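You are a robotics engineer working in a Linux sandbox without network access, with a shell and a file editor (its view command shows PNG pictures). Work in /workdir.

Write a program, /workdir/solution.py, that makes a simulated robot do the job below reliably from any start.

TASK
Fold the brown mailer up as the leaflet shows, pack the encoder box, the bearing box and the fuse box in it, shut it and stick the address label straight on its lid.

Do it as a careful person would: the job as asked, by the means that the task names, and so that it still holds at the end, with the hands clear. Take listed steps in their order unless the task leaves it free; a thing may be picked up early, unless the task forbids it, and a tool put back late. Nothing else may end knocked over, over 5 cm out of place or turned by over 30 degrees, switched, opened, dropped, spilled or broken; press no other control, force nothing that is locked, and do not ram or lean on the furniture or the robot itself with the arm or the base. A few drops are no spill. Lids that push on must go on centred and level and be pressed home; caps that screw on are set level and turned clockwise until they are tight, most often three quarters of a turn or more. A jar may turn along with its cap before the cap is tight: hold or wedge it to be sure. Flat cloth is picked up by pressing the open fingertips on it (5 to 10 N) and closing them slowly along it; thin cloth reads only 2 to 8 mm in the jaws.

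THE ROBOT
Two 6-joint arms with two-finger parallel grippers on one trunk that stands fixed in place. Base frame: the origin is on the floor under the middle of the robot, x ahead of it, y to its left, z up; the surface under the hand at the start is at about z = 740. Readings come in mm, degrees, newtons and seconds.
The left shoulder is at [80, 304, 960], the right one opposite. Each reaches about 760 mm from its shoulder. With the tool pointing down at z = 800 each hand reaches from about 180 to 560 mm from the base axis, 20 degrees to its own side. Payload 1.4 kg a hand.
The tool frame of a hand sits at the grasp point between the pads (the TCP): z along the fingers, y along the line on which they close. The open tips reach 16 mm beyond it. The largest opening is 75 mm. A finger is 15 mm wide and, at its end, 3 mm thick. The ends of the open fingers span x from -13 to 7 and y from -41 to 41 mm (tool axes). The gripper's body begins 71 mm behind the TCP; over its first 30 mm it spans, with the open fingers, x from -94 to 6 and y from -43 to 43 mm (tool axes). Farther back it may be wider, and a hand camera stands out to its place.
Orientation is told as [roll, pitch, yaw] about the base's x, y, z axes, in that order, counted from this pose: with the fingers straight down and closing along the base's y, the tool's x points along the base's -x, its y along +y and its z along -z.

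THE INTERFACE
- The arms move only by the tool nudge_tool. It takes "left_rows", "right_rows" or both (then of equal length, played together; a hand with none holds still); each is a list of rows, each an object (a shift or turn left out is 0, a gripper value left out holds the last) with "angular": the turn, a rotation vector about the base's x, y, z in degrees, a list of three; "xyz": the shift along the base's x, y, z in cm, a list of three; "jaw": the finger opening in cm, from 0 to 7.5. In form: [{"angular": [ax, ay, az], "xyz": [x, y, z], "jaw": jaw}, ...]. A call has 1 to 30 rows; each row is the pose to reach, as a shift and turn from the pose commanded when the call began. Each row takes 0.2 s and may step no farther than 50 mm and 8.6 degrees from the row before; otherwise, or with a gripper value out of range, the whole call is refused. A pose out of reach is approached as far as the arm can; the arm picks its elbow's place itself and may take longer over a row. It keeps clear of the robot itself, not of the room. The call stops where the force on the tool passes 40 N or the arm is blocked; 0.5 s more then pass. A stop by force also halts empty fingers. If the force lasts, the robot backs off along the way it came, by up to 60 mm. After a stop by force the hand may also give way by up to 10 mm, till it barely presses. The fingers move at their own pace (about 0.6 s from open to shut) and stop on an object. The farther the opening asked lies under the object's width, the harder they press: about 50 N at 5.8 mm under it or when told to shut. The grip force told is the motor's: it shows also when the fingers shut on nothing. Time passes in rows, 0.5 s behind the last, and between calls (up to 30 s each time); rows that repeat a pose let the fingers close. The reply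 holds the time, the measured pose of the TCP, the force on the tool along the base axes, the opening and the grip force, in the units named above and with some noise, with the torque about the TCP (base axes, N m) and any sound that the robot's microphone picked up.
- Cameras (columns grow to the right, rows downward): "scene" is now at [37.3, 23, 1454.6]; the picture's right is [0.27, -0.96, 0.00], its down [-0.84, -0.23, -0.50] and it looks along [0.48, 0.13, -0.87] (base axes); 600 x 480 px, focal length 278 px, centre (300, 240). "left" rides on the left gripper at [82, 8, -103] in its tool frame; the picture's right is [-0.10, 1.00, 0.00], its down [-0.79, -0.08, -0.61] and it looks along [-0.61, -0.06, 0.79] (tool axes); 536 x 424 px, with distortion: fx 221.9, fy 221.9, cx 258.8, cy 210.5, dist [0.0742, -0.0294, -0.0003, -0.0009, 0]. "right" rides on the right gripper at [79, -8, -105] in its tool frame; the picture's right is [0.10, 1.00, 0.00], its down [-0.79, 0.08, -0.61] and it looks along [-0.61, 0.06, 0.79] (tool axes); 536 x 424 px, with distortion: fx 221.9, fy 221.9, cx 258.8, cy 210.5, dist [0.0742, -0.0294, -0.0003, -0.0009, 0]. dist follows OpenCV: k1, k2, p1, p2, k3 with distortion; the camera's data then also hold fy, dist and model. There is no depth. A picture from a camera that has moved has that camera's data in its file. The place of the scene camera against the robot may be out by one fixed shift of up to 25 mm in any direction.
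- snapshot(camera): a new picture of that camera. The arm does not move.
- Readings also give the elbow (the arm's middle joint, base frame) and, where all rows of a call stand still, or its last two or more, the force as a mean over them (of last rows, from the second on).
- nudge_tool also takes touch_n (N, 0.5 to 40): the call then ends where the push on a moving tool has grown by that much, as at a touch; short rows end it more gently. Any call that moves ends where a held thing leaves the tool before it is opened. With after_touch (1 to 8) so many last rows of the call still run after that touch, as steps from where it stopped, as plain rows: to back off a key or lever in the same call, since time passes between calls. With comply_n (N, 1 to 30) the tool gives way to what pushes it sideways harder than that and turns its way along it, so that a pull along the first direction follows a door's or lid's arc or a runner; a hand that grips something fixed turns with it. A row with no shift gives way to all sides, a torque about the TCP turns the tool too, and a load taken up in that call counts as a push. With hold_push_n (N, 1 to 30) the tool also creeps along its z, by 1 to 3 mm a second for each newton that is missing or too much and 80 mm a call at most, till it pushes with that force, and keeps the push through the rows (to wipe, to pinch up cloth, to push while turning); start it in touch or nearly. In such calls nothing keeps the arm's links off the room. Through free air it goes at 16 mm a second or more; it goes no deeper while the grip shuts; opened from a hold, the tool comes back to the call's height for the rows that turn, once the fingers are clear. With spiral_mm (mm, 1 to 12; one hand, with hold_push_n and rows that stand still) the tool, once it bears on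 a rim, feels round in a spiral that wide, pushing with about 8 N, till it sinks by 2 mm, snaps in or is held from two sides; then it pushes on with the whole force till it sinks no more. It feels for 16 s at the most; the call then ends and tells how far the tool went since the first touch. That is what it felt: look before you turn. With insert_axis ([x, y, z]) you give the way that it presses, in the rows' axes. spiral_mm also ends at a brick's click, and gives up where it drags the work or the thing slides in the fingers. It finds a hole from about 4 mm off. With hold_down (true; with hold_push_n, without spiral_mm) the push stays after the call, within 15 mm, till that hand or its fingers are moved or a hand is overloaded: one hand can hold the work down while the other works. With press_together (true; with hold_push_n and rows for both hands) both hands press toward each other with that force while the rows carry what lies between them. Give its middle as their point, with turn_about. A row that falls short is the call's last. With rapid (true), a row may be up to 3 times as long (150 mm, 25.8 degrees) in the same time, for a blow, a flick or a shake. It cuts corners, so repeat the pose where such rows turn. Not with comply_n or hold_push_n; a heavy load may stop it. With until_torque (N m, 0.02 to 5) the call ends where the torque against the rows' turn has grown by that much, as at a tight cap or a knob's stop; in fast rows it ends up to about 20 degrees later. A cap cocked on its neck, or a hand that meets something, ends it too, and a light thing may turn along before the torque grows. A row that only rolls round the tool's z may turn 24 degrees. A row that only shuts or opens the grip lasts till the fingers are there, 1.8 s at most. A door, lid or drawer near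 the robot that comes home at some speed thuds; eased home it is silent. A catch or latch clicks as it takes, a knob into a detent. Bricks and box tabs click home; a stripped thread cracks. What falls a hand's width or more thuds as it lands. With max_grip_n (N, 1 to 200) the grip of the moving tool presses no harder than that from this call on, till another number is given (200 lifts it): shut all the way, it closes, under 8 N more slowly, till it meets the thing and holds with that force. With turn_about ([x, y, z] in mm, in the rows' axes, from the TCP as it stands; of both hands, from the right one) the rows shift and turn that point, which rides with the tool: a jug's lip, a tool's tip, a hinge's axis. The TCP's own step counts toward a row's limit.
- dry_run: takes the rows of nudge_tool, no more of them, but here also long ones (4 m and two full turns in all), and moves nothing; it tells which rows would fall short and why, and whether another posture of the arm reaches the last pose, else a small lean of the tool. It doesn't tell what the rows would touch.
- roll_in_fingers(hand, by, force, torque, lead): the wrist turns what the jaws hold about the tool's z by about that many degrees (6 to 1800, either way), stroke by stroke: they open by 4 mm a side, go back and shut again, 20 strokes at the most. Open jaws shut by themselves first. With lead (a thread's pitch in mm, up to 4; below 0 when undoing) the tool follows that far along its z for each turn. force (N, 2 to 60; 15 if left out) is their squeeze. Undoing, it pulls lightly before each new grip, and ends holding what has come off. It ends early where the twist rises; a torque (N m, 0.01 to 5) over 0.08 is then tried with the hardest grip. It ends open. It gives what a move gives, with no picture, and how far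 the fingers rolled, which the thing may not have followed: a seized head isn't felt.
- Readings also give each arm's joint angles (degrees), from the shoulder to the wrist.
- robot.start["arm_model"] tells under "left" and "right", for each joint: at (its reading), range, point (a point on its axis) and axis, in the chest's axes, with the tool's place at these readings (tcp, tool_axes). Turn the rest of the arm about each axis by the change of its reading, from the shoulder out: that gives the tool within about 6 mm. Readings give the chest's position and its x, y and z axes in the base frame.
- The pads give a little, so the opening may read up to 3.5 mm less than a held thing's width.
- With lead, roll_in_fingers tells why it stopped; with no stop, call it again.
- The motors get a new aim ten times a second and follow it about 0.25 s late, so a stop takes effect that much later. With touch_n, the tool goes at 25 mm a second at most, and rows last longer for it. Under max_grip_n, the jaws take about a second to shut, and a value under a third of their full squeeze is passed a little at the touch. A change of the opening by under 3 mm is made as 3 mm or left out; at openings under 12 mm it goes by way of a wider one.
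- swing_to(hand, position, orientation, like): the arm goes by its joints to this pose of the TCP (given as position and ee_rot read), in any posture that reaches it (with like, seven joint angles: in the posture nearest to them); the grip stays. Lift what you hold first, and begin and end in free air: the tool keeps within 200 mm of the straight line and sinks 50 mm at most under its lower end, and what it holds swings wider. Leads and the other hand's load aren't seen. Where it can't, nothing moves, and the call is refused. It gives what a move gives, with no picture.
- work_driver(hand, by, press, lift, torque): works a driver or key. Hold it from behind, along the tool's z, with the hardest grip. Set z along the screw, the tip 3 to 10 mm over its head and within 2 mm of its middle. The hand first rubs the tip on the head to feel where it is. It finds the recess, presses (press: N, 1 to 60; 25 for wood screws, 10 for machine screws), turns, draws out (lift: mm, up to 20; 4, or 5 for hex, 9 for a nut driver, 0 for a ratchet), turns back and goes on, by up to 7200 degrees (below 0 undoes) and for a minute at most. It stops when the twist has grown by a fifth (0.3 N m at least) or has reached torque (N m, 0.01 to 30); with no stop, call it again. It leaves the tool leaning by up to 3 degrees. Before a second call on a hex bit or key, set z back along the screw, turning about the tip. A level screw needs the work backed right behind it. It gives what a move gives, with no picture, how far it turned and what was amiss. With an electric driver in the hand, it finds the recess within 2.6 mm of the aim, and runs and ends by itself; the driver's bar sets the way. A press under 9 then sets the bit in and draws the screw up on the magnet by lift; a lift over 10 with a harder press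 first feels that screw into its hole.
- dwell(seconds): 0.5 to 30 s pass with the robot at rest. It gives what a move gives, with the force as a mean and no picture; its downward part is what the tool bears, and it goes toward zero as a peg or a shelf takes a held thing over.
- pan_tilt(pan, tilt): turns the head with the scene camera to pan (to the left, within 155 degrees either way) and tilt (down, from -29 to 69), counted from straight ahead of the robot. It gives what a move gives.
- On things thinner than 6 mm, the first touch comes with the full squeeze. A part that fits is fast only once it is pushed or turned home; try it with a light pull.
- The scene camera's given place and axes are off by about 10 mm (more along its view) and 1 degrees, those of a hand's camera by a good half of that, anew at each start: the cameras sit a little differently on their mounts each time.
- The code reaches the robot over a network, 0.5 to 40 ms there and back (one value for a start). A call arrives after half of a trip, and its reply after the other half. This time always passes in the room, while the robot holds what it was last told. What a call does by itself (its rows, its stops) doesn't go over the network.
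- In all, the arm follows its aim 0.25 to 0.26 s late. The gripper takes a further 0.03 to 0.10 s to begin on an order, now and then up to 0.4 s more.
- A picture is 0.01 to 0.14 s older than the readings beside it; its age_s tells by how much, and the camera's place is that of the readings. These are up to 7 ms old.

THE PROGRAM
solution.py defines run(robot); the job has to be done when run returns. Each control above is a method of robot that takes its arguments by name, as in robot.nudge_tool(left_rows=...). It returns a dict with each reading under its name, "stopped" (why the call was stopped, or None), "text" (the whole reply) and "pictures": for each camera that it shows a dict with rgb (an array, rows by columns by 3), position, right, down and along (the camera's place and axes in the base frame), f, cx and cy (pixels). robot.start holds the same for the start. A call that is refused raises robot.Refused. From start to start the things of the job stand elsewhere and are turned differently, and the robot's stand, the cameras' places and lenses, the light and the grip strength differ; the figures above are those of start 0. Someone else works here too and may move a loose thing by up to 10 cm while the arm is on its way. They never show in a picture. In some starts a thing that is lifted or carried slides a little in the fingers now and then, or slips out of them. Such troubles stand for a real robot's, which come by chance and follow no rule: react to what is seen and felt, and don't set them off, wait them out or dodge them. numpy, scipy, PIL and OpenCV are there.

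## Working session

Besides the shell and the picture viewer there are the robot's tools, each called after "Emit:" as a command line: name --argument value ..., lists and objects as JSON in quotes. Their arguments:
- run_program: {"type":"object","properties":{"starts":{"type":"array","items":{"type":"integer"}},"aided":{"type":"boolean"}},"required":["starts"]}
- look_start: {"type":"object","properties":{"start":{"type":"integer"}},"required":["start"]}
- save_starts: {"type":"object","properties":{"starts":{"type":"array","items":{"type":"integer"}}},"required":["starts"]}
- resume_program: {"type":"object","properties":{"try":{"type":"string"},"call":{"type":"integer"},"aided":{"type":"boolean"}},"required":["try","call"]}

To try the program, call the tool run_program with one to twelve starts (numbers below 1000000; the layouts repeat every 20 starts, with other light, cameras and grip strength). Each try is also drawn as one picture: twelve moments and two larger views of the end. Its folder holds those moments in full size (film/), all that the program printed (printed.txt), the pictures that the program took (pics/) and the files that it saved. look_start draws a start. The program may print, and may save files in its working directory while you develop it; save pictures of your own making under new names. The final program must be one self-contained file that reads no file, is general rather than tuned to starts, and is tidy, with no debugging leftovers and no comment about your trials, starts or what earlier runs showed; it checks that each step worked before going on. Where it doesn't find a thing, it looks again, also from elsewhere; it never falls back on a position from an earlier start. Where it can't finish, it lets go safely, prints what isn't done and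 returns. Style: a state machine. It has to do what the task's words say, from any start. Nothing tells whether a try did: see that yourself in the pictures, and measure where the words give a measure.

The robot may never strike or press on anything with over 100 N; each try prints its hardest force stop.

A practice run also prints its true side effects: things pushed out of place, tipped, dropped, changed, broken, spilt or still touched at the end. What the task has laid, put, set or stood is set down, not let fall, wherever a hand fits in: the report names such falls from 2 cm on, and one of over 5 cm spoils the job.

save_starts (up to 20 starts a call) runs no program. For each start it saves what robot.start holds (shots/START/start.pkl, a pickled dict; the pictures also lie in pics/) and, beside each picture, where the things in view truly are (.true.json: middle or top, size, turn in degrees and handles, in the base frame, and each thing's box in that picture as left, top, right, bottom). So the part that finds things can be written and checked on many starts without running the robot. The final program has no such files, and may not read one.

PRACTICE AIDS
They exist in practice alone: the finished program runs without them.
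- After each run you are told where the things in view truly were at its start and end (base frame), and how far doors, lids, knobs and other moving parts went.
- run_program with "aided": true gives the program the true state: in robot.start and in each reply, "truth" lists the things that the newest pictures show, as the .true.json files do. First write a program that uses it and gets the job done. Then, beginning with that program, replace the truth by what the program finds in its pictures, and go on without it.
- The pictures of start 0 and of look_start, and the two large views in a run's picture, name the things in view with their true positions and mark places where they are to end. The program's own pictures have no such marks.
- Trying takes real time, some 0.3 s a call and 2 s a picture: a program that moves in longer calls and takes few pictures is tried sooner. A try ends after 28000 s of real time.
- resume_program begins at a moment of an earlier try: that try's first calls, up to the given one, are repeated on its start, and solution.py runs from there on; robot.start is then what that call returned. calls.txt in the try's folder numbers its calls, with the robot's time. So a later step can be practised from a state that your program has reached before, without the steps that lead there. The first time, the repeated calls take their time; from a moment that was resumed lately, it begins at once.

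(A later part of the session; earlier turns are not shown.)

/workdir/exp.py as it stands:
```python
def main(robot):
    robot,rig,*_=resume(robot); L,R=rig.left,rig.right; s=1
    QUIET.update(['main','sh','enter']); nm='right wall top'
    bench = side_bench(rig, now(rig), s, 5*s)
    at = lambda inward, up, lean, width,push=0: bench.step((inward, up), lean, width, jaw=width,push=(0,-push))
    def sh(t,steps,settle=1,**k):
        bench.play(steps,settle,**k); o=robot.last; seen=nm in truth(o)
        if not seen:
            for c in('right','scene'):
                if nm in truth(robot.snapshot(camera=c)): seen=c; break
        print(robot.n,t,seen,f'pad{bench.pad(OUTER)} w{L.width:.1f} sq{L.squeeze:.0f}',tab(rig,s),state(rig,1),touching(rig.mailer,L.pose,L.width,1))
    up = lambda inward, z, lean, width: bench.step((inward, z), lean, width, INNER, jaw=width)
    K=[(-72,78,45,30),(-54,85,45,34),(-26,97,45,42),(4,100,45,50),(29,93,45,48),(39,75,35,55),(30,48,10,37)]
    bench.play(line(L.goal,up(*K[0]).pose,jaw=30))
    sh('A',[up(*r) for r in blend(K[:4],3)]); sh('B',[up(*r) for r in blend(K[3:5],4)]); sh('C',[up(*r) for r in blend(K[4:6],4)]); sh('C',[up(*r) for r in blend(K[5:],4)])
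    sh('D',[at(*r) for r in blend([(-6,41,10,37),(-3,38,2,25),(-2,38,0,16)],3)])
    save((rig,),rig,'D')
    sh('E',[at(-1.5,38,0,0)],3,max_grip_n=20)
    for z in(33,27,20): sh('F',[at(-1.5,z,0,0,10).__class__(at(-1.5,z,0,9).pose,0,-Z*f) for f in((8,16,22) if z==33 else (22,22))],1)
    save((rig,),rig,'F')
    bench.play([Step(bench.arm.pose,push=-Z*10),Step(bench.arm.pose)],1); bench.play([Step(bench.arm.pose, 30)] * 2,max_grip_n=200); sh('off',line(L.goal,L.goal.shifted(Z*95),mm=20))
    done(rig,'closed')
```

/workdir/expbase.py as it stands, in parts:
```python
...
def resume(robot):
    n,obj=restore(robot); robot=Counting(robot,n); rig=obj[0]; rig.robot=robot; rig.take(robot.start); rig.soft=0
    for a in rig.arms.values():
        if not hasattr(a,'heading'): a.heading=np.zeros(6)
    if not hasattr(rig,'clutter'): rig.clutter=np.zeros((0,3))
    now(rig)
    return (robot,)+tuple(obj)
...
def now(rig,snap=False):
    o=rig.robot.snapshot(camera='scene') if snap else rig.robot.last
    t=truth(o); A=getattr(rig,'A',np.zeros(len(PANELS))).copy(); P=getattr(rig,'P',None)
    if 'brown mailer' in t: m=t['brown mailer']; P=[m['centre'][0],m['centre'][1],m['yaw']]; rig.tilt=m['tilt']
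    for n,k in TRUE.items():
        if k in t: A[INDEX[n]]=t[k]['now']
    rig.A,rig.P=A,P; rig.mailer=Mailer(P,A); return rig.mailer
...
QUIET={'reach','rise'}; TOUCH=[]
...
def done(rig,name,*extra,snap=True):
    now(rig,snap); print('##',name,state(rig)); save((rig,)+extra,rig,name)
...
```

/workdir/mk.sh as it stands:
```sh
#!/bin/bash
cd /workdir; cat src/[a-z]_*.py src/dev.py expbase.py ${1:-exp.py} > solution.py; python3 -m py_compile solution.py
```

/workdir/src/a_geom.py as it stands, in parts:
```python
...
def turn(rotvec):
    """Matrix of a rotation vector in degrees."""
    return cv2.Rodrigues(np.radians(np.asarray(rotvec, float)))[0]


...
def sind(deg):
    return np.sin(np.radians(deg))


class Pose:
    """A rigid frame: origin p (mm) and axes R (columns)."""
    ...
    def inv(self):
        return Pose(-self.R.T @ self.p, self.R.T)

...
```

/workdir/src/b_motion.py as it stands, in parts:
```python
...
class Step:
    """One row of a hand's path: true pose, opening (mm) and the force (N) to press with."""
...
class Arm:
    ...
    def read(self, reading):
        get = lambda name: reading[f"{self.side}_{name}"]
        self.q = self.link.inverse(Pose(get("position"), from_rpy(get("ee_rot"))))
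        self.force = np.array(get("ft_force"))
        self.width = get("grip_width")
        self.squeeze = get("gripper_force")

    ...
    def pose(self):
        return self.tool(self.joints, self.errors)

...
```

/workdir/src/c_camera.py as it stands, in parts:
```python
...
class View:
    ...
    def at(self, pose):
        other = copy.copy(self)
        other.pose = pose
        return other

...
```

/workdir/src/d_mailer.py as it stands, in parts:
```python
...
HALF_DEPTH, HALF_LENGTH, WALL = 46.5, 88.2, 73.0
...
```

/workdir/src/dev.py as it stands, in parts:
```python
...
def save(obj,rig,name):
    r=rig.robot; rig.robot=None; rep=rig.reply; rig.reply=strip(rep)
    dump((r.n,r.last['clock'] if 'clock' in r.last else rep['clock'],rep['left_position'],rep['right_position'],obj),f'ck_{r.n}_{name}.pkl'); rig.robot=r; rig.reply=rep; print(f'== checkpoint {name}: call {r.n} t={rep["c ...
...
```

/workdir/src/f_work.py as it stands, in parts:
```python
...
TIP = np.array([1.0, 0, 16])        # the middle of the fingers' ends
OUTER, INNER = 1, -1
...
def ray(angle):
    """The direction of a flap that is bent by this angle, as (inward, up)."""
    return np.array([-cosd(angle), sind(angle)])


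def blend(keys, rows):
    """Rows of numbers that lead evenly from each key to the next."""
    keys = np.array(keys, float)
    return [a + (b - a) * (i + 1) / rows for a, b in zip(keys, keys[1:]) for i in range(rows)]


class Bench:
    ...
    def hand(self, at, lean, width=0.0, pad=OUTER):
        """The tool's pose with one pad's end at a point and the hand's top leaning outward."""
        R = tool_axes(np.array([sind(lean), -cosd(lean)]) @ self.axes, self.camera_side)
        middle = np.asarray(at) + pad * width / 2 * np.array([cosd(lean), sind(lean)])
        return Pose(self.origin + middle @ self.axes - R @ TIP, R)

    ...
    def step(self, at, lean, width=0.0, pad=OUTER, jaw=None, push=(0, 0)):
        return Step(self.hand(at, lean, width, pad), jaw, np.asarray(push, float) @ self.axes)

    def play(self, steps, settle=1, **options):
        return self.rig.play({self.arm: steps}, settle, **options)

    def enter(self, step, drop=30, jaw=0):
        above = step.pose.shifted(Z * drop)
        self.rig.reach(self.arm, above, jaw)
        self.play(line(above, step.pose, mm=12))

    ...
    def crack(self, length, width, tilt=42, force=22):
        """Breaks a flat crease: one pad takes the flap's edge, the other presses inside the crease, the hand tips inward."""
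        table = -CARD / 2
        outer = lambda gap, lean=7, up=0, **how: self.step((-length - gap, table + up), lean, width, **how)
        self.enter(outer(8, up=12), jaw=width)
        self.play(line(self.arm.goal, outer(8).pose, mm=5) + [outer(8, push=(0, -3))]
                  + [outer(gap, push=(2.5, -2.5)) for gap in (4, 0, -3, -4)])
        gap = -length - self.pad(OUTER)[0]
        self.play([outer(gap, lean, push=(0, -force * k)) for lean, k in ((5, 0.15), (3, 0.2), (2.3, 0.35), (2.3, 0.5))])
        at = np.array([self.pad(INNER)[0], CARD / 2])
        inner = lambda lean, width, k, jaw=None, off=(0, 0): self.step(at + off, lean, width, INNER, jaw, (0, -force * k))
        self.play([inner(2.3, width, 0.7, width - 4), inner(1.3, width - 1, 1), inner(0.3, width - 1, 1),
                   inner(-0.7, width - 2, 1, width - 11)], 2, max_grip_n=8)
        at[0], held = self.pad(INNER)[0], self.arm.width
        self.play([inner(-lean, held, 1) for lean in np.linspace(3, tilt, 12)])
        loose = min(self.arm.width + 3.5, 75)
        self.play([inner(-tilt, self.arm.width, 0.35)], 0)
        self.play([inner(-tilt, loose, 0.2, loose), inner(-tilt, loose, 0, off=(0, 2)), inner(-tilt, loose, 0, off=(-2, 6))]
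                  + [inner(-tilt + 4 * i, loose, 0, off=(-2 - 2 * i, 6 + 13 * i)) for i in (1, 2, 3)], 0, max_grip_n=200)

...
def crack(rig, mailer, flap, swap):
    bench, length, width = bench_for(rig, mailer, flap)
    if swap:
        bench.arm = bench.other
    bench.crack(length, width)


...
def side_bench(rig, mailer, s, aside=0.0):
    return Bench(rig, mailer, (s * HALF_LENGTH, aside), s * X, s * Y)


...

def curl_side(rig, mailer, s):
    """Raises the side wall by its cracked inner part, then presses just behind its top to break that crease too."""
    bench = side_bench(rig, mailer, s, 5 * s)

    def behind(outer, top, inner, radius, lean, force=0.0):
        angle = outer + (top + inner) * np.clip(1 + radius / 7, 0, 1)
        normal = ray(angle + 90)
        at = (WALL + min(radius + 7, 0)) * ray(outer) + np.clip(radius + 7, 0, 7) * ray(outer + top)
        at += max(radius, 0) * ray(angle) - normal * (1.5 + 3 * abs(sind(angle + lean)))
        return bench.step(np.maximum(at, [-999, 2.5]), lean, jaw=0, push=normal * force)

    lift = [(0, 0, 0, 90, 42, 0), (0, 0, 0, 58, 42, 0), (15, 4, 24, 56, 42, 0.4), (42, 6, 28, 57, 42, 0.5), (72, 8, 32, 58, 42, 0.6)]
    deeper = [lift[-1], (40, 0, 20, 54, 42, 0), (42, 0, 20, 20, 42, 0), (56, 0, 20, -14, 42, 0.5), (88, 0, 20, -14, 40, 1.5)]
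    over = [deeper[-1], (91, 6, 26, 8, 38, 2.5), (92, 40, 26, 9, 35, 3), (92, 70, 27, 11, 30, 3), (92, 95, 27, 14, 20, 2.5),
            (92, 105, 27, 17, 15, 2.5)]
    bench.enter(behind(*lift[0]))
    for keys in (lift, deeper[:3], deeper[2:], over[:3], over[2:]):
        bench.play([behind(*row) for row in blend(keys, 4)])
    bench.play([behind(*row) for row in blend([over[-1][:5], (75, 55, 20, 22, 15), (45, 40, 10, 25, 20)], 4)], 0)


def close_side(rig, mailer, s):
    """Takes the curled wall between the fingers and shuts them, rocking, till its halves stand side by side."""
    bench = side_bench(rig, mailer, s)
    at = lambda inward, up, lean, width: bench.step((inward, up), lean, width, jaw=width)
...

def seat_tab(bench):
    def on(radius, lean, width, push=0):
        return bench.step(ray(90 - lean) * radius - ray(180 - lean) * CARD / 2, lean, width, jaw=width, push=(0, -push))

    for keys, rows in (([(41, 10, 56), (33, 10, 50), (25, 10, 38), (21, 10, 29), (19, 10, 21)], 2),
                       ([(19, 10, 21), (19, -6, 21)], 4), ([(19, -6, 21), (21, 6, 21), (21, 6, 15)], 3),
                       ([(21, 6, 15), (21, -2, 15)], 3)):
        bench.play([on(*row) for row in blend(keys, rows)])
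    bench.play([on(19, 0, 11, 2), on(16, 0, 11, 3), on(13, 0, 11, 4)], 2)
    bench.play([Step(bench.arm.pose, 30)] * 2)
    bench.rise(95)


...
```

Emit:
resume_program --try "106_start4" --call 205 --aided true

```text
start 4: the program ran to its end; ended at 400 s after 14 calls; force stops 0; side effects: parcel left side is still touched; parcel left inner is still touched; picture: runs/108_start4/film.png
truly, at the start (base frame, mm): brown mailer middle [381.0, 39.0, 741.0], turned -94.0 degrees; encoder box middle [578.0, 373.0, 748.0], turned 28.0 degrees; brown mailer inside top [385.0, 39.0, 743.0], turned -94.0 degrees; bearing box middle [576.0, 457.0, 748.0], turned 180.0 degrees; fuse box middle [517.0, 258.0, 748.0], turned -120.0 degrees; address label middle [377.0, -287.0, 815.0], turned -67.0 degrees; label feeder middle [420.0, -268.0, 777.0], turned -67.0 degrees; brown mailer right inner wall middle [368.0, -165.0, 741.0], turned to -0.0 degrees (shut 90.0, open 0.0); brown mailer right wall top middle [371.0, -126.0, 741.0], turned to -0.0 degrees (shut 90.0, open 0.0); brown mailer right outer wall middle [373.0, -86.0, 741.0], turned to -0.0 degrees (shut 90.0, open 0.0); brown mailer right front ear middle [293.0, -61.0, 741.0], turned to -0.0 degrees (shut 90.0, open 0.0); brown mailer right back ear middle [456.0, -71.0, 741.0], turned to 0.0 degrees (shut 90.0, open 0.0); brown mailer left inner wall middle [394.0, 242.0, 741.0], turned to -0.0 degrees (shut 90.0, open 0.0); brown mailer right lid wing middle [537.0, -74.0, 741.0], turned to 0.0 degrees (shut 90.0, open 0.0)
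truly, at the end (base frame, mm): brown mailer middle [407.0, 83.0, 741.0], turned 91.0 degrees; encoder box middle [578.0, 373.0, 748.0], turned 28.0 degrees; brown mailer inside top [403.0, 83.0, 743.0], turned 91.0 degrees; bearing box middle [576.0, 457.0, 748.0], turned 180.0 degrees; fuse box middle [293.0, 559.0, 748.0], turned -154.0 degrees; brown mailer left wall top middle [409.0, -1.0, 815.0], turned to 84.5 degrees (shut 90.0, open 0.0); brown mailer left inner wall middle [409.0, 2.0, 779.0], turned to 95.9 degrees (shut 90.0, open 0.0); brown mailer left outer wall middle [409.0, -5.0, 778.0], turned to 90.5 degrees (shut 90.0, open 0.0); brown mailer left back ear middle [356.0, -3.0, 781.0], turned to 90.3 degrees (shut 90.0, open 0.0); brown mailer left front ear middle [466.0, -1.0, 781.0], turned to 90.2 degrees (shut 90.0, open 0.0); brown mailer right inner wall middle [405.0, 175.0, 825.0], turned to 24.1 degrees (shut 90.0, open 0.0); brown mailer right wall top middle [405.0, 209.0, 805.0], turned to 71.2 degrees (shut 90.0, open 0.0); brown mailer back wall middle [338.0, 82.0, 770.0], turned to 51.3 degrees (shut 90.0, open 0.0); brown mailer front wall middle [479.0, 84.0, 767.0], turned to 44.9 degrees (shut 90.0, open 0.0); brown mailer left lid wing middle [290.0, -23.0, 832.0], turned to 0.2 degrees (shut 90.0, open 0.0); brown mailer right back ear middle [351.0, 175.0, 780.0], turned to 65.3 degrees (shut 90.0, open 0.0)
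truly, parts that move: brown mailer right inner wall turns from 90 (shut) to 0 (open) degrees: -0 at the start, -0 to 47.5 on the way, 24.1 at the end; brown mailer right wall top turns from 90 (shut) to 0 (open) degrees: -0 at the start, -0.3 to 120.9 on the way, 71.2 at the end; brown mailer right outer wall turns from 90 (shut) to 0 (open) degrees: -0 at the start, -0 to 104.8 on the way, 82 at the end; brown mailer right front ear turns from 90 (shut) to 0 (open) degrees: -0 at the start, -0 to 110.5 on the way, 83.2 at the end; brown mailer right back ear turns from 90 (shut) to 0 (open) degrees: 0 at the start, 0 to 113.9 on the way, 65.3 at the end; brown mailer left inner wall turns from 90 (shut) to 0 (open) degrees: -0 at the start, -0 to 97 on the way, 95.9 at the end; brown mailer right lid wing turns from 90 (shut) to 0 (open) degrees: 0 at the start, 0 to 0 on the way, 0 at the end; brown mailer left wall top turns from 90 (shut) to 0 (open) degrees: 83.4 at the start, 83.4 to 84.5 on the way, 84.5 at the end
restored /workdir/runs/106_start4/ck_205_curled.pkl 0.5
207 A True pad[-35.8  62.3] w49.9 sq0 ang[86.6  2.9 22.3] end u66.1 z144.5 M[407.  83.  91.] Ro=87 Rt=3 Ri=22 Rfe=87 Rbe=87 f-:Ri0@[8,-27,18]
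208 B True pad[-9.  57.5] w46.8 sq0 ang[98.6  8.2 30.4] end u23.0 z125.7 M[407.  83.  91.] Ro=99 Rt=8 Ri=30 Rfe=102 Rbe=104 f-:Ri-1@[3,-26,17]
209 C True pad[-3.5 49.7] w55.9 sq0 ang[104.8  15.1  42.3] end u1.8 z96.9 M[407.  83.  91.] Ro=105 Rt=15 Ri=42 Rfe=110 Rbe=114 f-:Ri-0@[-8,-27,16]
210 C True pad[-1.6 46.8] w37.2 sq0 ang[89.2 80.3 47.5] end u25.5 z29.8 M[407.  83.  91.] Ro=89 Rt=80 Ri=48 Rfe=89 Rbe=89 f-:Ri0@[7,-17,16] f+:Ro-0@[-8,17,14]
211 D True pad[-3.  44.3] w18.1 sq18 ang[ 87.9 115.9  43.4] end u56.9 z2.9 M[407.  83.  91.] Ro=88 Rt=116 Ri=43 Rfe=88 Rbe=88 f-:Ri-0@[-9,-9,17] f+:Ro-1@[5,8,-13] f+:Rt-1@[5,8,-13]
== checkpoint D: call 211 t=391.1
212 E True pad[-3.2 44.8] w18.1 sq18 ang[ 87.1 117.8  41.9] end u57.5 z3.0 M[407.  83.  91.] Rt=118 Ri=42 f-:Ri0@[-8,-8,18] f+:Ro-1@[6,9,-12] f+:Rt-1@[6,9,-12]
213 F True pad[-4.  46.7] w18.0 sq18 ang[ 86.7 120.4  39.3] end u57.7 z2.9 M[407.  83.  91.] Ro=87 Rt=120 Ri=39 Rfe=87 f-:Ri1@[-13,-7,15] f+:Ro-1@[6,9,-10] f+:Rt-1@[6,9,-10]
214 F True pad[-4.6 45. ] w18.0 sq18 ang[ 86.7 120.7  39. ] end u57.7 z2.9 M[407.  83.  91.] Rbe=87 f-:Ri0@[-11,-7,13] f+:Ro-1@[7,8,-12] f+:Rt-1@[7,8,-12]
215 F True pad[-4.8 43. ] w18.0 sq18 ang[ 86.6 120.9  38.7] end u57.6 z2.9 M[407.  83.  91.]  f-:Ri-2@[-7,-9,16] f+:Ro-1@[7,8,-14] f+:Rt-0@[7,8,-14]
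== checkpoint F: call 215 t=396.1
218 off True pad[-10.2 139.4] w30.1 sq0 ang[82.  71.2 24.1] end u21.0 z77.3 M[407.  83.  91.] Ro=82 Rt=71 Ri=24 Rfe=83 Rbe=65 
## closed M[407.  83.  91.] F=45 B=51 T=20 Lo=90 Lt=84 Li=96 Lfe=90 Lbe=90 Ro=82 Rt=71 Ri=24 Rfe=83 Rbe=65
== checkpoint closed: call 219 t=400.4
```

```bash
cd /workdir; python3 - <<'E'
s=open('exp.py').read()
import re
s=re.sub(r"    K=\[.*\n","    K=[(-78,118,45,30),(-58,124,45,40),(-26,133,45,50),(5,131,45,56),(27,106,45,60),(33,79,42,56),(28,52,15,37)]\n",s)
s=s.replace("[(-6,41,10,37),(-3,38,2,25)","[(-8,42,15,37),(-3,38,2,25)")
open('exp.py','w').write(s)
E
./mk.sh
```

```text
(no output)
```

Emit:
resume_program --try "106_start4" --call 205 --aided true

```text
start 4: the program ran to its end; ended at 401 s after 14 calls; force stops 0; side effects: parcel left side is still touched; parcel left inner is still touched; picture: runs/109_start4/film.png
truly, at the start (base frame, mm): brown mailer middle [381.0, 39.0, 741.0], turned -94.0 degrees; encoder box middle [578.0, 373.0, 748.0], turned 28.0 degrees; brown mailer inside top [385.0, 39.0, 743.0], turned -94.0 degrees; bearing box middle [576.0, 457.0, 748.0], turned 180.0 degrees; fuse box middle [517.0, 258.0, 748.0], turned -120.0 degrees; address label middle [377.0, -287.0, 815.0], turned -67.0 degrees; label feeder middle [420.0, -268.0, 777.0], turned -67.0 degrees; brown mailer right inner wall middle [368.0, -165.0, 741.0], turned to -0.0 degrees (shut 90.0, open 0.0); brown mailer right wall top middle [371.0, -126.0, 741.0], turned to -0.0 degrees (shut 90.0, open 0.0); brown mailer right outer wall middle [373.0, -86.0, 741.0], turned to -0.0 degrees (shut 90.0, open 0.0); brown mailer right front ear middle [293.0, -61.0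, 741.0], turned to -0.0 degrees (shut 90.0, open 0.0); brown mailer right back ear middle [456.0, -71.0, 741.0], turned to 0.0 degrees (shut 90.0, open 0.0); brown mailer left inner wall middle [394.0, 242.0, 741.0], turned to -0.0 degrees (shut 90.0, open 0.0); brown mailer right lid wing middle [537.0, -74.0, 741.0], turned to 0.0 degrees (shut 90.0, open 0.0)
truly, at the end (base frame, mm): brown mailer middle [407.0, 83.0, 741.0], turned 91.0 degrees; encoder box middle [578.0, 373.0, 748.0], turned 28.0 degrees; brown mailer inside top [403.0, 83.0, 743.0], turned 91.0 degrees; bearing box middle [576.0, 457.0, 748.0], turned 180.0 degrees; brown mailer left wall top middle [409.0, -1.0, 815.0], turned to 84.6 degrees (shut 90.0, open 0.0); brown mailer left inner wall middle [409.0, 2.0, 779.0], turned to 95.8 degrees (shut 90.0, open 0.0); brown mailer left outer wall middle [409.0, -5.0, 778.0], turned to 90.4 degrees (shut 90.0, open 0.0); brown mailer left back ear middle [356.0, -3.0, 781.0], turned to 90.2 degrees (shut 90.0, open 0.0); brown mailer left front ear middle [466.0, 0.0, 781.0], turned to 90.1 degrees (shut 90.0, open 0.0); brown mailer right inner wall middle [405.0, 180.0, 814.0], turned to 84.7 degrees (shut 90.0, open 0.0); brown mailer back wall middle [338.0, 82.0, 770.0], turned to 51.1 degrees (shut 90.0, open 0.0); brown mailer right back ear middle [351.0, 176.0, 780.0], turned to 63.1 degrees (shut 90.0, open 0.0); brown mailer front wall middle [479.0, 85.0, 767.0], turned to 44.9 degrees (shut 90.0, open 0.0); brown mailer right outer wall middle [405.0, 193.0, 771.0], turned to 54.2 degrees (shut 90.0, open 0.0); brown mailer left lid wing middle [290.0, -23.0, 832.0], turned to 0.2 degrees (shut 90.0, open 0.0); brown mailer right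 lid wing middle [285.0, 184.0, 832.0], turned to 0.3 degrees (shut 90.0, open 0.0)
truly, parts that move: brown mailer right inner wall turns from 90 (shut) to 0 (open) degrees: -0 at the start, -0 to 152.5 on the way, 84.7 at the end; brown mailer right wall top turns from 90 (shut) to 0 (open) degrees: -0 at the start, -0 to 56.9 on the way, 29.9 at the end; brown mailer right outer wall turns from 90 (shut) to 0 (open) degrees: -0 at the start, -0 to 90.1 on the way, 54.2 at the end; brown mailer right front ear turns from 90 (shut) to 0 (open) degrees: -0 at the start, -0 to 89.6 on the way, 83.4 at the end; brown mailer right back ear turns from 90 (shut) to 0 (open) degrees: 0 at the start, 0 to 89.5 on the way, 63.1 at the end; brown mailer left inner wall turns from 90 (shut) to 0 (open) degrees: -0 at the start, -0 to 96.3 on the way, 95.8 at the end; brown mailer right lid wing turns from 90 (shut) to 0 (open) degrees: 0 at the start, 0 to 0.3 on the way, 0.3 at the end; brown mailer left wall top turns from 90 (shut) to 0 (open) degrees: 84.1 at the start, 84.1 to 84.6 on the way, 84.6 at the end
restored /workdir/runs/106_start4/ck_205_curled.pkl 0.5
207 A True pad[-37.6  90.5] w56.9 sq0 ang[79.   5.1 27.4] end u76.7 z143.4 M[407.  83.  91.] Ro=79 Rt=5 Ri=27 Rfe=81 Rbe=82 f-:Ri0@[8,-33,16]
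208 B True pad[-14.2  68.2] w60.0 sq1 ang[83.5 12.5 44. ] end u41.1 z123.7 M[407.  83.  91.] Ro=84 Rt=12 Ri=44 Rfe=84 Rbe=85 f-:Ri0@[-8,-31,18]
209 C True pad[-4.5 48.1] w57.1 sq0 ang[86.1 13.  72.5] end u21.5 z88.6 M[407.  83.  91.] Ro=86 Ri=72 Rfe=86 Rbe=87 f+:Ro-0@[7,27,16]
210 C True pad[-3.6 46.2] w36.6 sq0 ang[ 88.1  10.2 118.8] end u32.8 z35.3 M[407.  83.  91.] Ro=88 Rt=10 Ri=119 Rfe=88 Rbe=88 f-:Ri1@[-9,-16,15]
211 D True pad[-2.1 44. ] w15.6 sq1 ang[ 89.3   9.3 152.5] end u65.0 z10.9 M[407.  83.  91.] Ro=89 Ri=152 f-:Ri-0@[-5,-7,17] f+:Ro0@[-39,6,-13] f+:Rt0@[-35,6,-13]
== checkpoint D: call 211 t=391.2
212 E True pad[-0.5 43.9] w12.1 sq20 ang[ 90.1  18.8 148.8] end u70.6 z8.4 M[407.  83.  91.] Rt=19 Ri=149 Rfe=90 Rbe=90 f-:Ri0@[-9,-4,14] f+:Ro-1@[6,5,16] f+:Rt-0@[5,5,-13]
213 F True pad[-0.3 36.9] w8.2 sq33 ang[ 90.1  54.3 125. ] end u81.7 z4.2 M[407.  83.  91.] Rt=54 Ri=125 f-:Rt0@[7,-2,-24] f-:Ri0@[6,-2,15] f+:Ro-1@[-9,4,14] f+:Rt-1@[-43,4,-20]
214 F True pad[-0.2 37. ] w8.2 sq33 ang[ 90.1  56.2 123.3] end u81.8 z4.0 M[407.  83.  91.] Rt=56 Ri=123 f-:Rt0@[7,-2,-24] f-:Ri0@[6,-2,15] f+:Ro-1@[-9,4,14] f+:Rt-1@[-43,4,-20]
215 F True pad[-0.5 35.7] w8.2 sq34 ang[ 90.1  56.8 122.7] end u81.8 z4.0 M[407.  83.  91.]  f-:Rt0@[6,-2,-25] f-:Ri-0@[4,-3,14] f+:Ro-1@[-11,4,13] f+:Rt-1@[-45,3,-21]
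== checkpoint F: call 215 t=396.7
218 off True pad[-12.8 129. ] w30.2 sq0 ang[54.2 29.9 84.7] end u61.7 z78.4 M[407.  83.  91.] Ro=54 Rt=30 Ri=85 Rfe=83 Rbe=63 
## closed M[407.  83.  91.] F=45 B=51 T=20 Lo=90 Lt=85 Li=96 Lfe=90 Lbe=90 Ro=54 Rt=30 Ri=85 Rfe=83 Rbe=63
== checkpoint closed: call 219 t=400.9
```

```bash
cd /workdir; python3 - <<'E'
s=open('exp.py').read()
i=s.index("    up = lambda"); j=s.index("    save((rig,),rig,'F')")
s=s[:i]+'''    sh('D',[at(-1.5,z,0,22) for z in(36,28,22)])
    sh('E',[at(-1.5,22,0,17),at(-1.5,22,0,17)])
    sh('E',[Step(L.goal,0)],3,max_grip_n=13); P=L.pose
    for f in(10,17,24,30):
        sh('F%d'%f,[Step(P,push=-Z*k) for k in(f-4,f)],1); print('    ',L.force)
'''+s[j:]
open('exp.py','w').write(s)
E
./mk.sh
```

```text
(no output)
```

Emit:
resume_program --try "109_start4" --call 211 --aided true

```text
start 4: the program ran to its end; ended at 406 s after 11 calls; force stops 0; side effects: parcel left side is still touched; parcel left inner is still touched; picture: runs/110_start4/film.png
truly, at the start (base frame, mm): brown mailer middle [381.0, 39.0, 741.0], turned -94.0 degrees; encoder box middle [578.0, 373.0, 748.0], turned 28.0 degrees; brown mailer inside top [385.0, 39.0, 743.0], turned -94.0 degrees; bearing box middle [576.0, 457.0, 748.0], turned 180.0 degrees; fuse box middle [517.0, 258.0, 748.0], turned -120.0 degrees; address label middle [377.0, -287.0, 815.0], turned -67.0 degrees; label feeder middle [420.0, -268.0, 777.0], turned -67.0 degrees; brown mailer right inner wall middle [368.0, -165.0, 741.0], turned to -0.0 degrees (shut 90.0, open 0.0); brown mailer right wall top middle [371.0, -126.0, 741.0], turned to -0.0 degrees (shut 90.0, open 0.0); brown mailer right outer wall middle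 [373.0, -86.0, 741.0], turned to -0.0 degrees (shut 90.0, open 0.0); brown mailer right front ear middle [293.0, -61.0, 741.0], turned to -0.0 degrees (shut 90.0, open 0.0); brown mailer right back ear middle [456.0, -71.0, 741.0], turned to 0.0 degrees (shut 90.0, open 0.0); brown mailer left inner wall middle [394.0, 242.0, 741.0], turned to -0.0 degrees (shut 90.0, open 0.0); brown mailer right lid wing middle [537.0, -74.0, 741.0], turned to 0.0 degrees (shut 90.0, open 0.0)
truly, at the end (base frame, mm): brown mailer middle [407.0, 84.0, 741.0], turned 91.0 degrees; encoder box middle [578.0, 373.0, 748.0], turned 28.0 degrees; brown mailer inside top [403.0, 84.0, 743.0], turned 91.0 degrees; bearing box middle [576.0, 457.0, 748.0], turned 180.0 degrees; brown mailer left wall top middle [409.0, -1.0, 815.0], turned to 84.7 degrees (shut 90.0, open 0.0); brown mailer left inner wall middle [409.0, 2.0, 779.0], turned to 95.7 degrees (shut 90.0, open 0.0); brown mailer left outer wall middle [409.0, -4.0, 778.0], turned to 90.3 degrees (shut 90.0, open 0.0); brown mailer right inner wall middle [405.0, 180.0, 813.0], turned to 86.9 degrees (shut 90.0, open 0.0); brown mailer left back ear middle [356.0, -2.0, 781.0], turned to 89.9 degrees (shut 90.0, open 0.0); brown mailer left front ear middle [466.0, 0.0, 781.0], turned to 89.9 degrees (shut 90.0, open 0.0); brown mailer right outer wall middle [405.0, 193.0, 771.0], turned to 54.2 degrees (shut 90.0, open 0.0); brown mailer right back ear middle [351.0, 177.0, 780.0], turned to 63.1 degrees (shut 90.0, open 0.0); brown mailer right front ear middle [464.0, 180.0, 779.0], turned to 60.8 degrees (shut 90.0, open 0.0); brown mailer back wall middle [338.0, 82.0, 770.0], turned to 51.0 degrees (shut 90.0, open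 0.0); brown mailer front wall middle [479.0, 85.0, 767.0], turned to 44.9 degrees (shut 90.0, open 0.0); brown mailer right lid wing middle [285.0, 185.0, 832.0], turned to 0.3 degrees (shut 90.0, open 0.0)
truly, parts that move: brown mailer right inner wall turns from 90 (shut) to 0 (open) degrees: -0 at the start, -0 to 152.9 on the way, 86.9 at the end; brown mailer right wall top turns from 90 (shut) to 0 (open) degrees: -0 at the start, -0 to 57.9 on the way, 29.1 at the end; brown mailer right outer wall turns from 90 (shut) to 0 (open) degrees: -0 at the start, -0 to 90.2 on the way, 54.2 at the end; brown mailer right front ear turns from 90 (shut) to 0 (open) degrees: -0 at the start, -0 to 89.7 on the way, 60.8 at the end; brown mailer right back ear turns from 90 (shut) to 0 (open) degrees: 0 at the start, 0 to 89.6 on the way, 63.1 at the end; brown mailer left inner wall turns from 90 (shut) to 0 (open) degrees: -0 at the start, -0 to 96.3 on the way, 95.7 at the end; brown mailer right lid wing turns from 90 (shut) to 0 (open) degrees: 0 at the start, 0 to 0.3 on the way, 0.3 at the end; brown mailer left wall top turns from 90 (shut) to 0 (open) degrees: 84.1 at the start, 84.1 to 84.7 on the way, 84.7 at the end
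restored /workdir/runs/109_start4/ck_211_D.pkl 0.0
212 D True pad[-1.3 26.7] w21.8 sq1 ang[ 89.3   8.9 152.9] end u65.0 z10.9 M[407.  83.  91.] Rt=9 Rfe=89 f+:Ro-1@[-50,11,-30] f+:Rt-1@[-46,11,-30] f+:Ri-0@[-46,10,-37]
213 E True pad[-0.8 26. ] w17.8 sq6 ang[ 90.1  15.4 150.5] end u69.0 z9.0 M[407.  83.  91.] Rt=15 Ri=150 Rbe=90 f-:Ri1@[-13,-7,15] f+:Ro-1@[6,8,-31] f+:Rt-1@[6,8,-31]
214 E True pad[-0.9 26.2] w15.3 sq9 ang[ 90.1  24.4 144.9] end u72.1 z7.7 M[407.  83.  91.] Rt=24 Ri=145 f-:Ri-0@[7,-6,16] f+:Ro-1@[-52,7,-29] f+:Rt-1@[-46,7,-30]
215 F10 True pad[-1. 26.] w13.8 sq10 ang[ 90.1  31.1 140.7] end u74.5 z6.8 M[407.  83.  91.] Rt=31 Ri=141 f-:Ri0@[7,-5,16] f+:Ro-1@[-50,6,-31] f+:Rt-1@[-46,6,-31]
     [-0.1  0.9  7.5]
216 F17 True pad[-1.2 25.1] w11.9 sq8 ang[ 90.2  40.  134.7] end u77.2 z5.8 M[407.  83.  91.] Ro=90 Rt=40 Ri=135 f-:Ri-0@[8,-5,16] f+:Ro-0@[-50,5,-32] f+:Rt-0@[-46,5,-31]
     [-0.5  1.1 10.4]
217 F24 True pad[-1.  15.7] w9.9 sq8 ang[ 90.2  52.5 126. ] end u80.8 z4.4 M[407.  83.  91.] Rt=52 Ri=126 f-:Ri0@[8,-3,13] f+:Ro-1@[-49,5,-41] f+:Rt-1@[-45,5,-41]
     [-0.7  1.2 13.4]
218 F30 True pad[-1.4  6.5] w9.3 sq9 ang[ 90.1  57.5 122.1] end u81.9 z3.9 M[407.  83.  91.] Rt=58 Ri=122 f-:Ri-0@[-11,-3,15] f+:Ro-1@[7,4,-51] f+:Rt-1@[7,4,-51]
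     [-1.4  1.2 16.7]
== checkpoint F: call 218 t=401.3
221 off True pad[-11.7  98. ] w30.1 sq0 ang[54.2 29.1 86.9] end u61.4 z76.7 M[407.  84.  91.] Ro=54 Rt=29 Ri=87 Rfe=61 Rbe=63 
## closed M[407.  84.  91.] F=45 B=51 T=20 Lo=90 Lt=85 Li=96 Lfe=90 Lbe=90 Ro=54 Rt=29 Ri=87 Rfe=61 Rbe=63
== checkpoint closed: call 222 t=405.9
```

```bash
cd /workdir; python3 - <<'E'
s=open('exp.py').read()
i=s.index("    sh('D',[at(-1.5,z"); j=s.index("    save((rig,),rig,'F')")
s=s[:i]+'''    def tl(z,tilt,aside,w=None,push=0):
        P=bench.hand((-1.5,z),0,w or 10); R_=turn(P.R[:,1]*tilt)@P.R
        return Step(Pose(P(TIP)+bench.camera_side*(aside-5)-R_@TIP,R_),w,-Z*push)
    print('body side z',(tl(30,18,30).pose([-90,0,-71])-tl(30,0,30).pose([-90,0,-71]))[2])
    sg=-1 if (tl(30,18,30).pose([-90,0,-71])-tl(30,0,30).pose([-90,0,-71]))[2]>0 else 1
    sh('D',[tl(z,sg*t,a,22) for z,t,a in blend([(40,0,5),(26,18,28)],4)])
    sh('E',[tl(24,sg*18,28,17)]*2)
    sh('E',[Step(L.goal,0)],5,max_grip_n=14)
    for z,f in((20,10),(15,16),(11,22),(8,28)):
        sh('F%d'%f,[tl(z,sg*18,28,None,k) for k in(f-3,f)],1); print('    ',L.force,rig.mailer.pose.inv()(L.pose(TIP)))
'''+s[j:]
open('exp.py','w').write(s)
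E
./mk.sh
```

```text
(no output)
```

Emit:
resume_program --try "109_start4" --call 211 --aided true

```text
start 4: the program ran to its end; ended at 405 s after 11 calls; force stops 0; side effects: parcel left side is still touched; parcel left inner is still touched; picture: runs/111_start4/film.png
truly, at the start (base frame, mm): brown mailer middle [381.0, 39.0, 741.0], turned -94.0 degrees; encoder box middle [578.0, 373.0, 748.0], turned 28.0 degrees; brown mailer inside top [385.0, 39.0, 743.0], turned -94.0 degrees; bearing box middle [576.0, 457.0, 748.0], turned 180.0 degrees; fuse box middle [517.0, 258.0, 748.0], turned -120.0 degrees; address label middle [377.0, -287.0, 815.0], turned -67.0 degrees; label feeder middle [420.0, -268.0, 777.0], turned -67.0 degrees; brown mailer right inner wall middle [368.0, -165.0, 741.0], turned to -0.0 degrees (shut 90.0, open 0.0); brown mailer right wall top middle [371.0, -126.0, 741.0], turned to -0.0 degrees (shut 90.0, open 0.0); brown mailer right outer wall middle [373.0, -86.0, 741.0], turned to -0.0 degrees (shut 90.0, open 0.0); brown mailer right front ear middle [293.0, -61.0, 741.0], turned to -0.0 degrees (shut 90.0, open 0.0); brown mailer right back ear middle [456.0, -71.0, 741.0], turned to 0.0 degrees (shut 90.0, open 0.0); brown mailer left inner wall middle [394.0, 242.0, 741.0], turned to -0.0 degrees (shut 90.0, open 0.0); brown mailer right lid wing middle [537.0, -74.0, 741.0], turned to 0.0 degrees (shut 90.0, open 0.0)
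truly, at the end (base frame, mm): brown mailer middle [407.0, 83.0, 741.0], turned 91.0 degrees; encoder box middle [578.0, 373.0, 748.0], turned 28.0 degrees; brown mailer inside top [403.0, 83.0, 743.0], turned 91.0 degrees; bearing box middle [576.0, 457.0, 748.0], turned 180.0 degrees; fuse box middle [293.0, 559.0, 748.0], turned -154.0 degrees; brown mailer left wall top middle [409.0, -1.0, 815.0], turned to 84.8 degrees (shut 90.0, open 0.0); brown mailer left inner wall middle [409.0, 2.0, 779.0], turned to 95.7 degrees (shut 90.0, open 0.0); brown mailer left outer wall middle [409.0, -5.0, 778.0], turned to 90.3 degrees (shut 90.0, open 0.0); brown mailer left back ear middle [356.0, -3.0, 781.0], turned to 89.9 degrees (shut 90.0, open 0.0); brown mailer right inner wall middle [404.0, 179.0, 812.0], turned to 87.0 degrees (shut 90.0, open 0.0); brown mailer left front ear middle [465.0, 0.0, 781.0], turned to 89.8 degrees (shut 90.0, open 0.0); brown mailer right wall top middle [403.0, 215.0, 804.0], turned to 31.5 degrees (shut 90.0, open 0.0); brown mailer right back ear middle [350.0, 176.0, 780.0], turned to 63.1 degrees (shut 90.0, open 0.0); brown mailer right outer wall middle [404.0, 193.0, 771.0], turned to 54.2 degrees (shut 90.0, open 0.0); brown mailer right lid wing middle [284.0, 184.0, 832.0], turned to 0.3 degrees (shut 90.0, open 0.0); brown mailer back wall middle [337.0, 82.0, 770.0], turned to 51.1 degrees (shut 90.0, open 0.0)
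truly, parts that move: brown mailer right inner wall turns from 90 (shut) to 0 (open) degrees: -0 at the start, -0 to 154.1 on the way, 87 at the end; brown mailer right wall top turns from 90 (shut) to 0 (open) degrees: -0 at the start, -0 to 60.1 on the way, 31.5 at the end; brown mailer right outer wall turns from 90 (shut) to 0 (open) degrees: -0 at the start, -0 to 90.2 on the way, 54.2 at the end; brown mailer right front ear turns from 90 (shut) to 0 (open) degrees: -0 at the start, -0 to 89.7 on the way, 60.8 at the end; brown mailer right back ear turns from 90 (shut) to 0 (open) degrees: 0 at the start, 0 to 89.5 on the way, 63.1 at the end; brown mailer left inner wall turns from 90 (shut) to 0 (open) degrees: -0 at the start, -0 to 96.2 on the way, 95.7 at the end; brown mailer right lid wing turns from 90 (shut) to 0 (open) degrees: 0 at the start, 0 to 0.3 on the way, 0.3 at the end; brown mailer left wall top turns from 90 (shut) to 0 (open) degrees: 84.2 at the start, 84.2 to 84.8 on the way, 84.8 at the end
restored /workdir/runs/109_start4/ck_211_D.pkl 0.0
body side z -32.37862957044183
212 D True pad[-1.1 25.6] w21.8 sq2 ang[ 89.7   8.2 154.1] end u65.6 z10.5 M[407.  83.  91.] Rt=8 Ri=154 Rfe=89 Rbe=89 f-:Ri1@[-11,-9,15] f+:Ro-0@[6,10,-32] f+:Rt-0@[6,10,-32] f+:Ri0@[6,9,-39]
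213 E True pad[-1.5 25.8] w17.9 sq6 ang[ 90.   17.3 149.2] end u69.5 z8.8 M[407.  83.  91.] Rt=17 Ri=149 f-:Ri-0@[-7,-8,17] f+:Ro0@[-2,7,17] f+:Rt0@[6,7,-32]
214 E True pad[-1.  25.6] w14.7 sq10 ang[ 90.1  28.1 142.5] end u73.3 z7.2 M[406.  83.  92.] Rt=28 Ri=142 f-:Ri-0@[5,-6,17] f+:Ro-1@[-53,7,-30] f+:Rt-1@[-42,7,-46]
215 F10 True pad[-0.6 24.4] w10.9 sq22 ang[ 90.2  41.3 134.4] end u78.3 z5.5 M[406.  83.  92.] Ro=90 Rt=41 Ri=134 f-:Ri-0@[5,-4,17] f+:Ro-1@[-53,5,-31] f+:Rt-1@[-42,5,-47]
     [ 3.4 -0.6 12.4] [83.6 16.5 23. ]
216 F16 True pad[-0.9 13.7] w9.1 sq10 ang[ 90.1  55.7 123.5] end u81.5 z4.1 M[406.  83.  92.] Rt=56 Ri=124 f-:Rt0@[6,-3,-48] f-:Ri-0@[6,-3,13] f+:Ro-1@[-53,4,-34] f+:Rt-1@[-40,4,-57] body:Ro-0@[-43,4,-59] body:Rt-3@[-38,-2,-61] body:Ri-2@[-38,-2,-61] body:Rfe1@[-82,2,-58]
     [ 2.   1.4 16.3] [84.9 17.3 12.2]
217 F22 True pad[-0.6 14.2] w8.9 sq9 ang[ 90.   58.6 121. ] end u81.8 z3.8 M[406.  83.  92.] Rt=59 Ri=121 f-:Rt1@[5,-2,-48] f-:Ri0@[5,-3,14] f+:Ro-1@[-53,4,-34] f+:Rt-1@[-40,4,-57] body:Ro0@[-44,4,-58] body:Rt-2@[-39,-2,-60] body:Ri-2@[-39,-2,-60]
     [-1.6  1.1 23. ] [84.7 17.8 12.7]
218 F28 True pad[-0.4 14.3] w8.9 sq9 ang[ 90.   59.8 119.9] end u81.9 z3.7 M[406.  83.  92.] Rt=60 Ri=120 f-:Rt1@[9,-2,-46] f-:Ri0@[5,-3,14] f+:Ro-2@[-53,5,-34] f+:Rt-1@[-40,4,-57] f+:Rfe1@[-74,2,-57] body:Ro0@[-44,5,-58] body:Rt-2@[-39,-2,-60] body:Ri-2@[-39,-2,-60]
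     [-0.8  0.5 26.1] [84.5 18.  12.8]
== checkpoint F: call 218 t=400.8
221 off True pad[-12.  108.5] w29.9 sq0 ang[54.2 31.5 87. ] end u60.7 z73.6 M[407.  83.  91.] Ro=54 Rt=32 Ri=87 Rfe=61 Rbe=63 
## closed M[407.  83.  91.] F=45 B=51 T=20 Lo=90 Lt=85 Li=96 Lfe=90 Lbe=90 Ro=54 Rt=32 Ri=87 Rfe=61 Rbe=63
== checkpoint closed: call 222 t=405.0
```

```bash
cd /workdir; python3 - <<'E'
s=open('src/f_work.py').read()
i=s.index("def curl_side"); j=s.index('def seat_tab')
s=s[:i]+'''def curl_side(rig, mailer, s):
    """Lifts a side by its cracked inner wall, then pushes it over just behind its top, which breaks that crease too.

    The finger slides toward the top only while the side is slack: under load it would fold the inner wall alone."""
    bench = side_bench(rig, mailer, s, 5 * s)

    def behind(outer, top, inner, radius, width=0.0, force=0.0):
        angle = outer + top + inner
        normal = ray(angle + 90)
        at = WALL * ray(outer) + 7 * ray(outer + top) + radius * ray(angle) - normal * (1.5 + 3 * abs(sind(angle + 43)))
        return bench.step(np.maximum(at, [-999, 1.5]), 43, width, INNER, width, normal * force)

    lift = [(0, 0, 0, 88, 0, 0), (0, 0, 0, 60, 0, 0), (15, 4, 15, 58, 0, 0.4), (42, 6, 19, 58, 0, 0.5), (74, 8, 22, 59, 0, 0.6)]
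    deeper = [lift[-1], (44, 0, 10, 55, 0, 0), (46, 0, 10, 19, 0, 0)]
    over = [deeper[-1], (66, 3, 13, 19, 20, 0.3), (87, 5, 17, 20, 46, 0.5), (99, 9, 22, 22, 48, 0.5)]
    bench.enter(behind(*lift[0]))
    for keys in (lift, deeper, over):
        bench.play([behind(*row) for row in blend(keys, 4)])
    down = [(24, 92, 43, 48), (39, 78, 35, 54), (34, 62, 20, 46), (31, 47, 10, 38)]
    for k in range(3): bench.play([bench.step((inward, up), lean, width, INNER, width) for inward, up, lean, width in blend(down[k:k+2], 3)])
    return bench


'''+s[j:]
s=s.replace("([(41, 10, 56), (33, 10, 50), (25, 10, 38), (21, 10, 29), (19, 10, 21)], 2)","([(41, 10, 38), (27, 10, 37), (21, 10, 29), (19, 10, 21)], 2)")
s=s.replace("""    bench.crack(length, width)""","""    bench.crack(length, width, 27 if "inner" in flap else 42)""")
s=s.replace("for lean in np.linspace(3, tilt, 12)]","for lean in np.linspace(3, tilt, round(tilt / 3.5))]")
open('src/f_work.py','w').write(s)
E
cat > exp.py <<'E'
def main(robot):
    robot,rig,*_=resume(robot); L,R=rig.left,rig.right
    QUIET.update(['take_wall','leave_wall','lift_over','enter'])
    crack(rig,now(rig),('inner',1),0); done(rig,'cracked'); b=curl_side(rig,now(rig),1); done(rig,'curled')
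    seat_tab(b); done(rig,'closed')
E
./mk.sh
```

```text
(no output)
```

Emit:
resume_program --try "105_start4" --call 187 --aided true

```text
start 4: the program ran to its end; ended at 389 s after 26 calls; force stops 0; side effects: parcel left side is still touched; parcel left inner is still touched; picture: runs/112_start4/film.png
truly, at the start (base frame, mm): brown mailer middle [381.0, 39.0, 741.0], turned -94.0 degrees; encoder box middle [578.0, 373.0, 748.0], turned 28.0 degrees; brown mailer inside top [385.0, 39.0, 743.0], turned -94.0 degrees; bearing box middle [576.0, 457.0, 748.0], turned 180.0 degrees; fuse box middle [517.0, 258.0, 748.0], turned -120.0 degrees; address label middle [377.0, -287.0, 815.0], turned -67.0 degrees; label feeder middle [420.0, -268.0, 777.0], turned -67.0 degrees; brown mailer right inner wall middle [368.0, -165.0, 741.0], turned to -0.0 degrees (shut 90.0, open 0.0); brown mailer right wall top middle [371.0, -126.0, 741.0], turned to -0.0 degrees (shut 90.0, open 0.0); brown mailer right outer wall middle [373.0, -86.0, 741.0], turned to -0.0 degrees (shut 90.0, open 0.0); brown mailer right front ear middle [293.0, -61.0, 741.0], turned to -0.0 degrees (shut 90.0, open 0.0); brown mailer right back ear middle [456.0, -71.0, 741.0], turned to 0.0 degrees (shut 90.0, open 0.0); brown mailer left inner wall middle [394.0, 242.0, 741.0], turned to -0.0 degrees (shut 90.0, open 0.0); brown mailer right lid wing middle [537.0, -74.0, 741.0], turned to 0.0 degrees (shut 90.0, open 0.0)
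truly, at the end (base frame, mm): brown mailer middle [407.0, 88.0, 741.0], turned 91.0 degrees; encoder box middle [578.0, 373.0, 748.0], turned 28.0 degrees; brown mailer inside top [403.0, 88.0, 743.0], turned 91.0 degrees; bearing box middle [576.0, 457.0, 748.0], turned 180.0 degrees; brown mailer left wall top middle [409.0, 3.0, 815.0], turned to 84.3 degrees (shut 90.0, open 0.0); brown mailer left inner wall middle [409.0, 6.0, 780.0], turned to 96.1 degrees (shut 90.0, open 0.0); brown mailer left outer wall middle [409.0, 0.0, 778.0], turned to 89.7 degrees (shut 90.0, open 0.0); brown mailer left back ear middle [355.0, 2.0, 781.0], turned to 89.2 degrees (shut 90.0, open 0.0); brown mailer left front ear middle [465.0, 4.0, 781.0], turned to 89.2 degrees (shut 90.0, open 0.0); brown mailer right inner wall middle [405.0, 180.0, 809.0], turned to 51.5 degrees (shut 90.0, open 0.0); brown mailer right wall top middle [405.0, 217.0, 804.0], turned to 69.9 degrees (shut 90.0, open 0.0); brown mailer back wall middle [337.0, 87.0, 770.0], turned to 50.0 degrees (shut 90.0, open 0.0); brown mailer front wall middle [479.0, 89.0, 767.0], turned to 45.2 degrees (shut 90.0, open 0.0); brown mailer right outer wall middle [405.0, 198.0, 771.0], turned to 54.2 degrees (shut 90.0, open 0.0); brown mailer right back ear middle [350.0, 181.0, 780.0], turned to 62.7 degrees (shut 90.0, open 0.0); brown mailer left lid wing middle [288.0, -17.0, 831.0], turned to 0.2 degrees (shut 90.0, open 0.0)
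truly, parts that move: brown mailer right inner wall turns from 90 (shut) to 0 (open) degrees: -0 at the start, -0 to 100.8 on the way, 51.5 at the end; brown mailer right wall top turns from 90 (shut) to 0 (open) degrees: -0 at the start, -0.3 to 125.3 on the way, 69.9 at the end; brown mailer right outer wall turns from 90 (shut) to 0 (open) degrees: -0 at the start, -0.1 to 104.9 on the way, 54.2 at the end; brown mailer right front ear turns from 90 (shut) to 0 (open) degrees: -0 at the start, -0 to 110.8 on the way, 82.8 at the end; brown mailer right back ear turns from 90 (shut) to 0 (open) degrees: 0 at the start, 0 to 114.1 on the way, 62.7 at the end; brown mailer left inner wall turns from 90 (shut) to 0 (open) degrees: -0 at the start, -0 to 97.3 on the way, 96.1 at the end; brown mailer right lid wing turns from 90 (shut) to 0 (open) degrees: 0 at the start, 0 to 0.3 on the way, 0.3 at the end; brown mailer left wall top turns from 90 (shut) to 0 (open) degrees: 83.2 at the start, 83.2 to 84.3 on the way, 84.3 at the end
restored /workdir/runs/105_start4/ck_187_ears.pkl 1.0
[190] crack: l[201.5 -25.7   0.6] e[ 2.8 -1.7 -0.9] w74 M[407.  89.  91.] 
[191] crack: l[201.1 -25.7  -1.4] e[-0.4 -1.6  0.1] w74 M[407.  89.  91.] 
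[192] crack: l[202.3 -25.7   0.1] e[ 2.7 -1.6 -0.4] w72 M[407.  89.  91.] Ri=2
[193] crack: l[199.5 -25.4  16.6] e[ 1.7 -1.5  0.3] w69 M[407.  89.  91.] Ri=28
[194] crack: l[201.  -26.1  17.2] e[ 4.3 -2.1  1.6] w66 M[407.  89.  91.] Rt=3
[195] crack: l[213.4 -25.3  56.9] e[ 4.  -1.2  2.4] w72 M[407.  89.  91.] Rt=-0 Ri=9
## cracked M[407.  89.  91.] F=45 B=51 T=20 Lo=90 Lt=83 Li=97 Lfe=89 Lbe=89 Ri=9 Rfe=52 Rbe=54
== checkpoint cracked: call 196 t=358.4
[199] curl_side: l[ 99.7   5.2 131.6] e[ 0.5  0.3 -1.9] w0 M[407.  88.  91.] Ro=70 Rt=12 Ri=25 Rbe=75
[200] curl_side: l[161.6   5.1  67.9] e[ 2.4  0.1 -1.3] w0 M[407.  88.  91.] Ro=44 Rt=3 Ri=13 Rbe=54
[201] curl_side: l[84.8  4.9 74.9] e[ 4.2 -0.1 -3.9] w49 M[407.  88.  91.] Ro=98 Rt=10 Ri=20 Rfe=101 Rbe=102
[202] curl_side: l[71.6  5.3 68. ] e[-0.3  0.2  6.7] w55 M[407.  88.  91.] Ro=105 Rt=21 Ri=25 Rfe=111 Rbe=114
[203] curl_side: l[70.4  4.8 63.7] e[-5.8 -0.3 10.8] w46 M[407.  88.  91.] Ro=102 Rt=54 Ri=27 Rfe=107 Rbe=109
[204] curl_side: l[75.   5.  46.6] e[-1.7 -0.   4.4] w38 M[407.  88.  91.] Ro=86 Rt=107 Ri=21 Rfe=87 Rbe=87
## curled M[407.  88.  91.] F=45 B=51 T=20 Lo=90 Lt=84 Li=97 Lfe=89 Lbe=89 Ro=86 Rt=107 Ri=21 Rfe=86 Rbe=87
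== checkpoint curled: call 205 t=376.6
[206] seat_tab: l[78.9  4.5 26.4] e[-4.5 -0.5  7.6] w23 M[407.  88.  91.] Rt=125 Ri=34
[207] seat_tab: l[77.7  4.4 31.6] e[ 0.2 -0.9 15.2] w24 M[407.  88.  91.] t1 B=50 Ro=90 Rt=105 Ri=55 Rfe=89 Rbe=89
[208] seat_tab: l[82.8  4.5 29.3] e[-2.5 -0.5  9.3] w18 M[407.  88.  91.] Ro=85 Rt=98 Ri=69 Rfe=85 Rbe=86
[209] seat_tab: l[80.5  4.3 31.3] e[-1.4 -0.7 12. ] w18 M[407.  88.  91.] Ro=90 Rt=81 Ri=87 Rfe=90 Rbe=90
[210] seat_tab: l[82.   4.3 32.6] e[-3.  -0.8 21.1] w14 M[407.  88.  91.] Rt=72 Ri=101
[211] seat_tab: l[82.4  5.2 29.9] e[ 0.3  0.9 -2.6] w30 M[407.  88.  91.] t1 Lfe=91 Lbe=91 Ro=81 Rt=87 Ri=73 Rfe=83 Rbe=83
## closed M[407.  88.  91.] F=45 B=50 T=20 Lo=90 Lt=84 Li=96 Lfe=89 Lbe=89 Ro=54 Rt=70 Ri=52 Rfe=83 Rbe=63
== checkpoint closed: call 213 t=388.6
```

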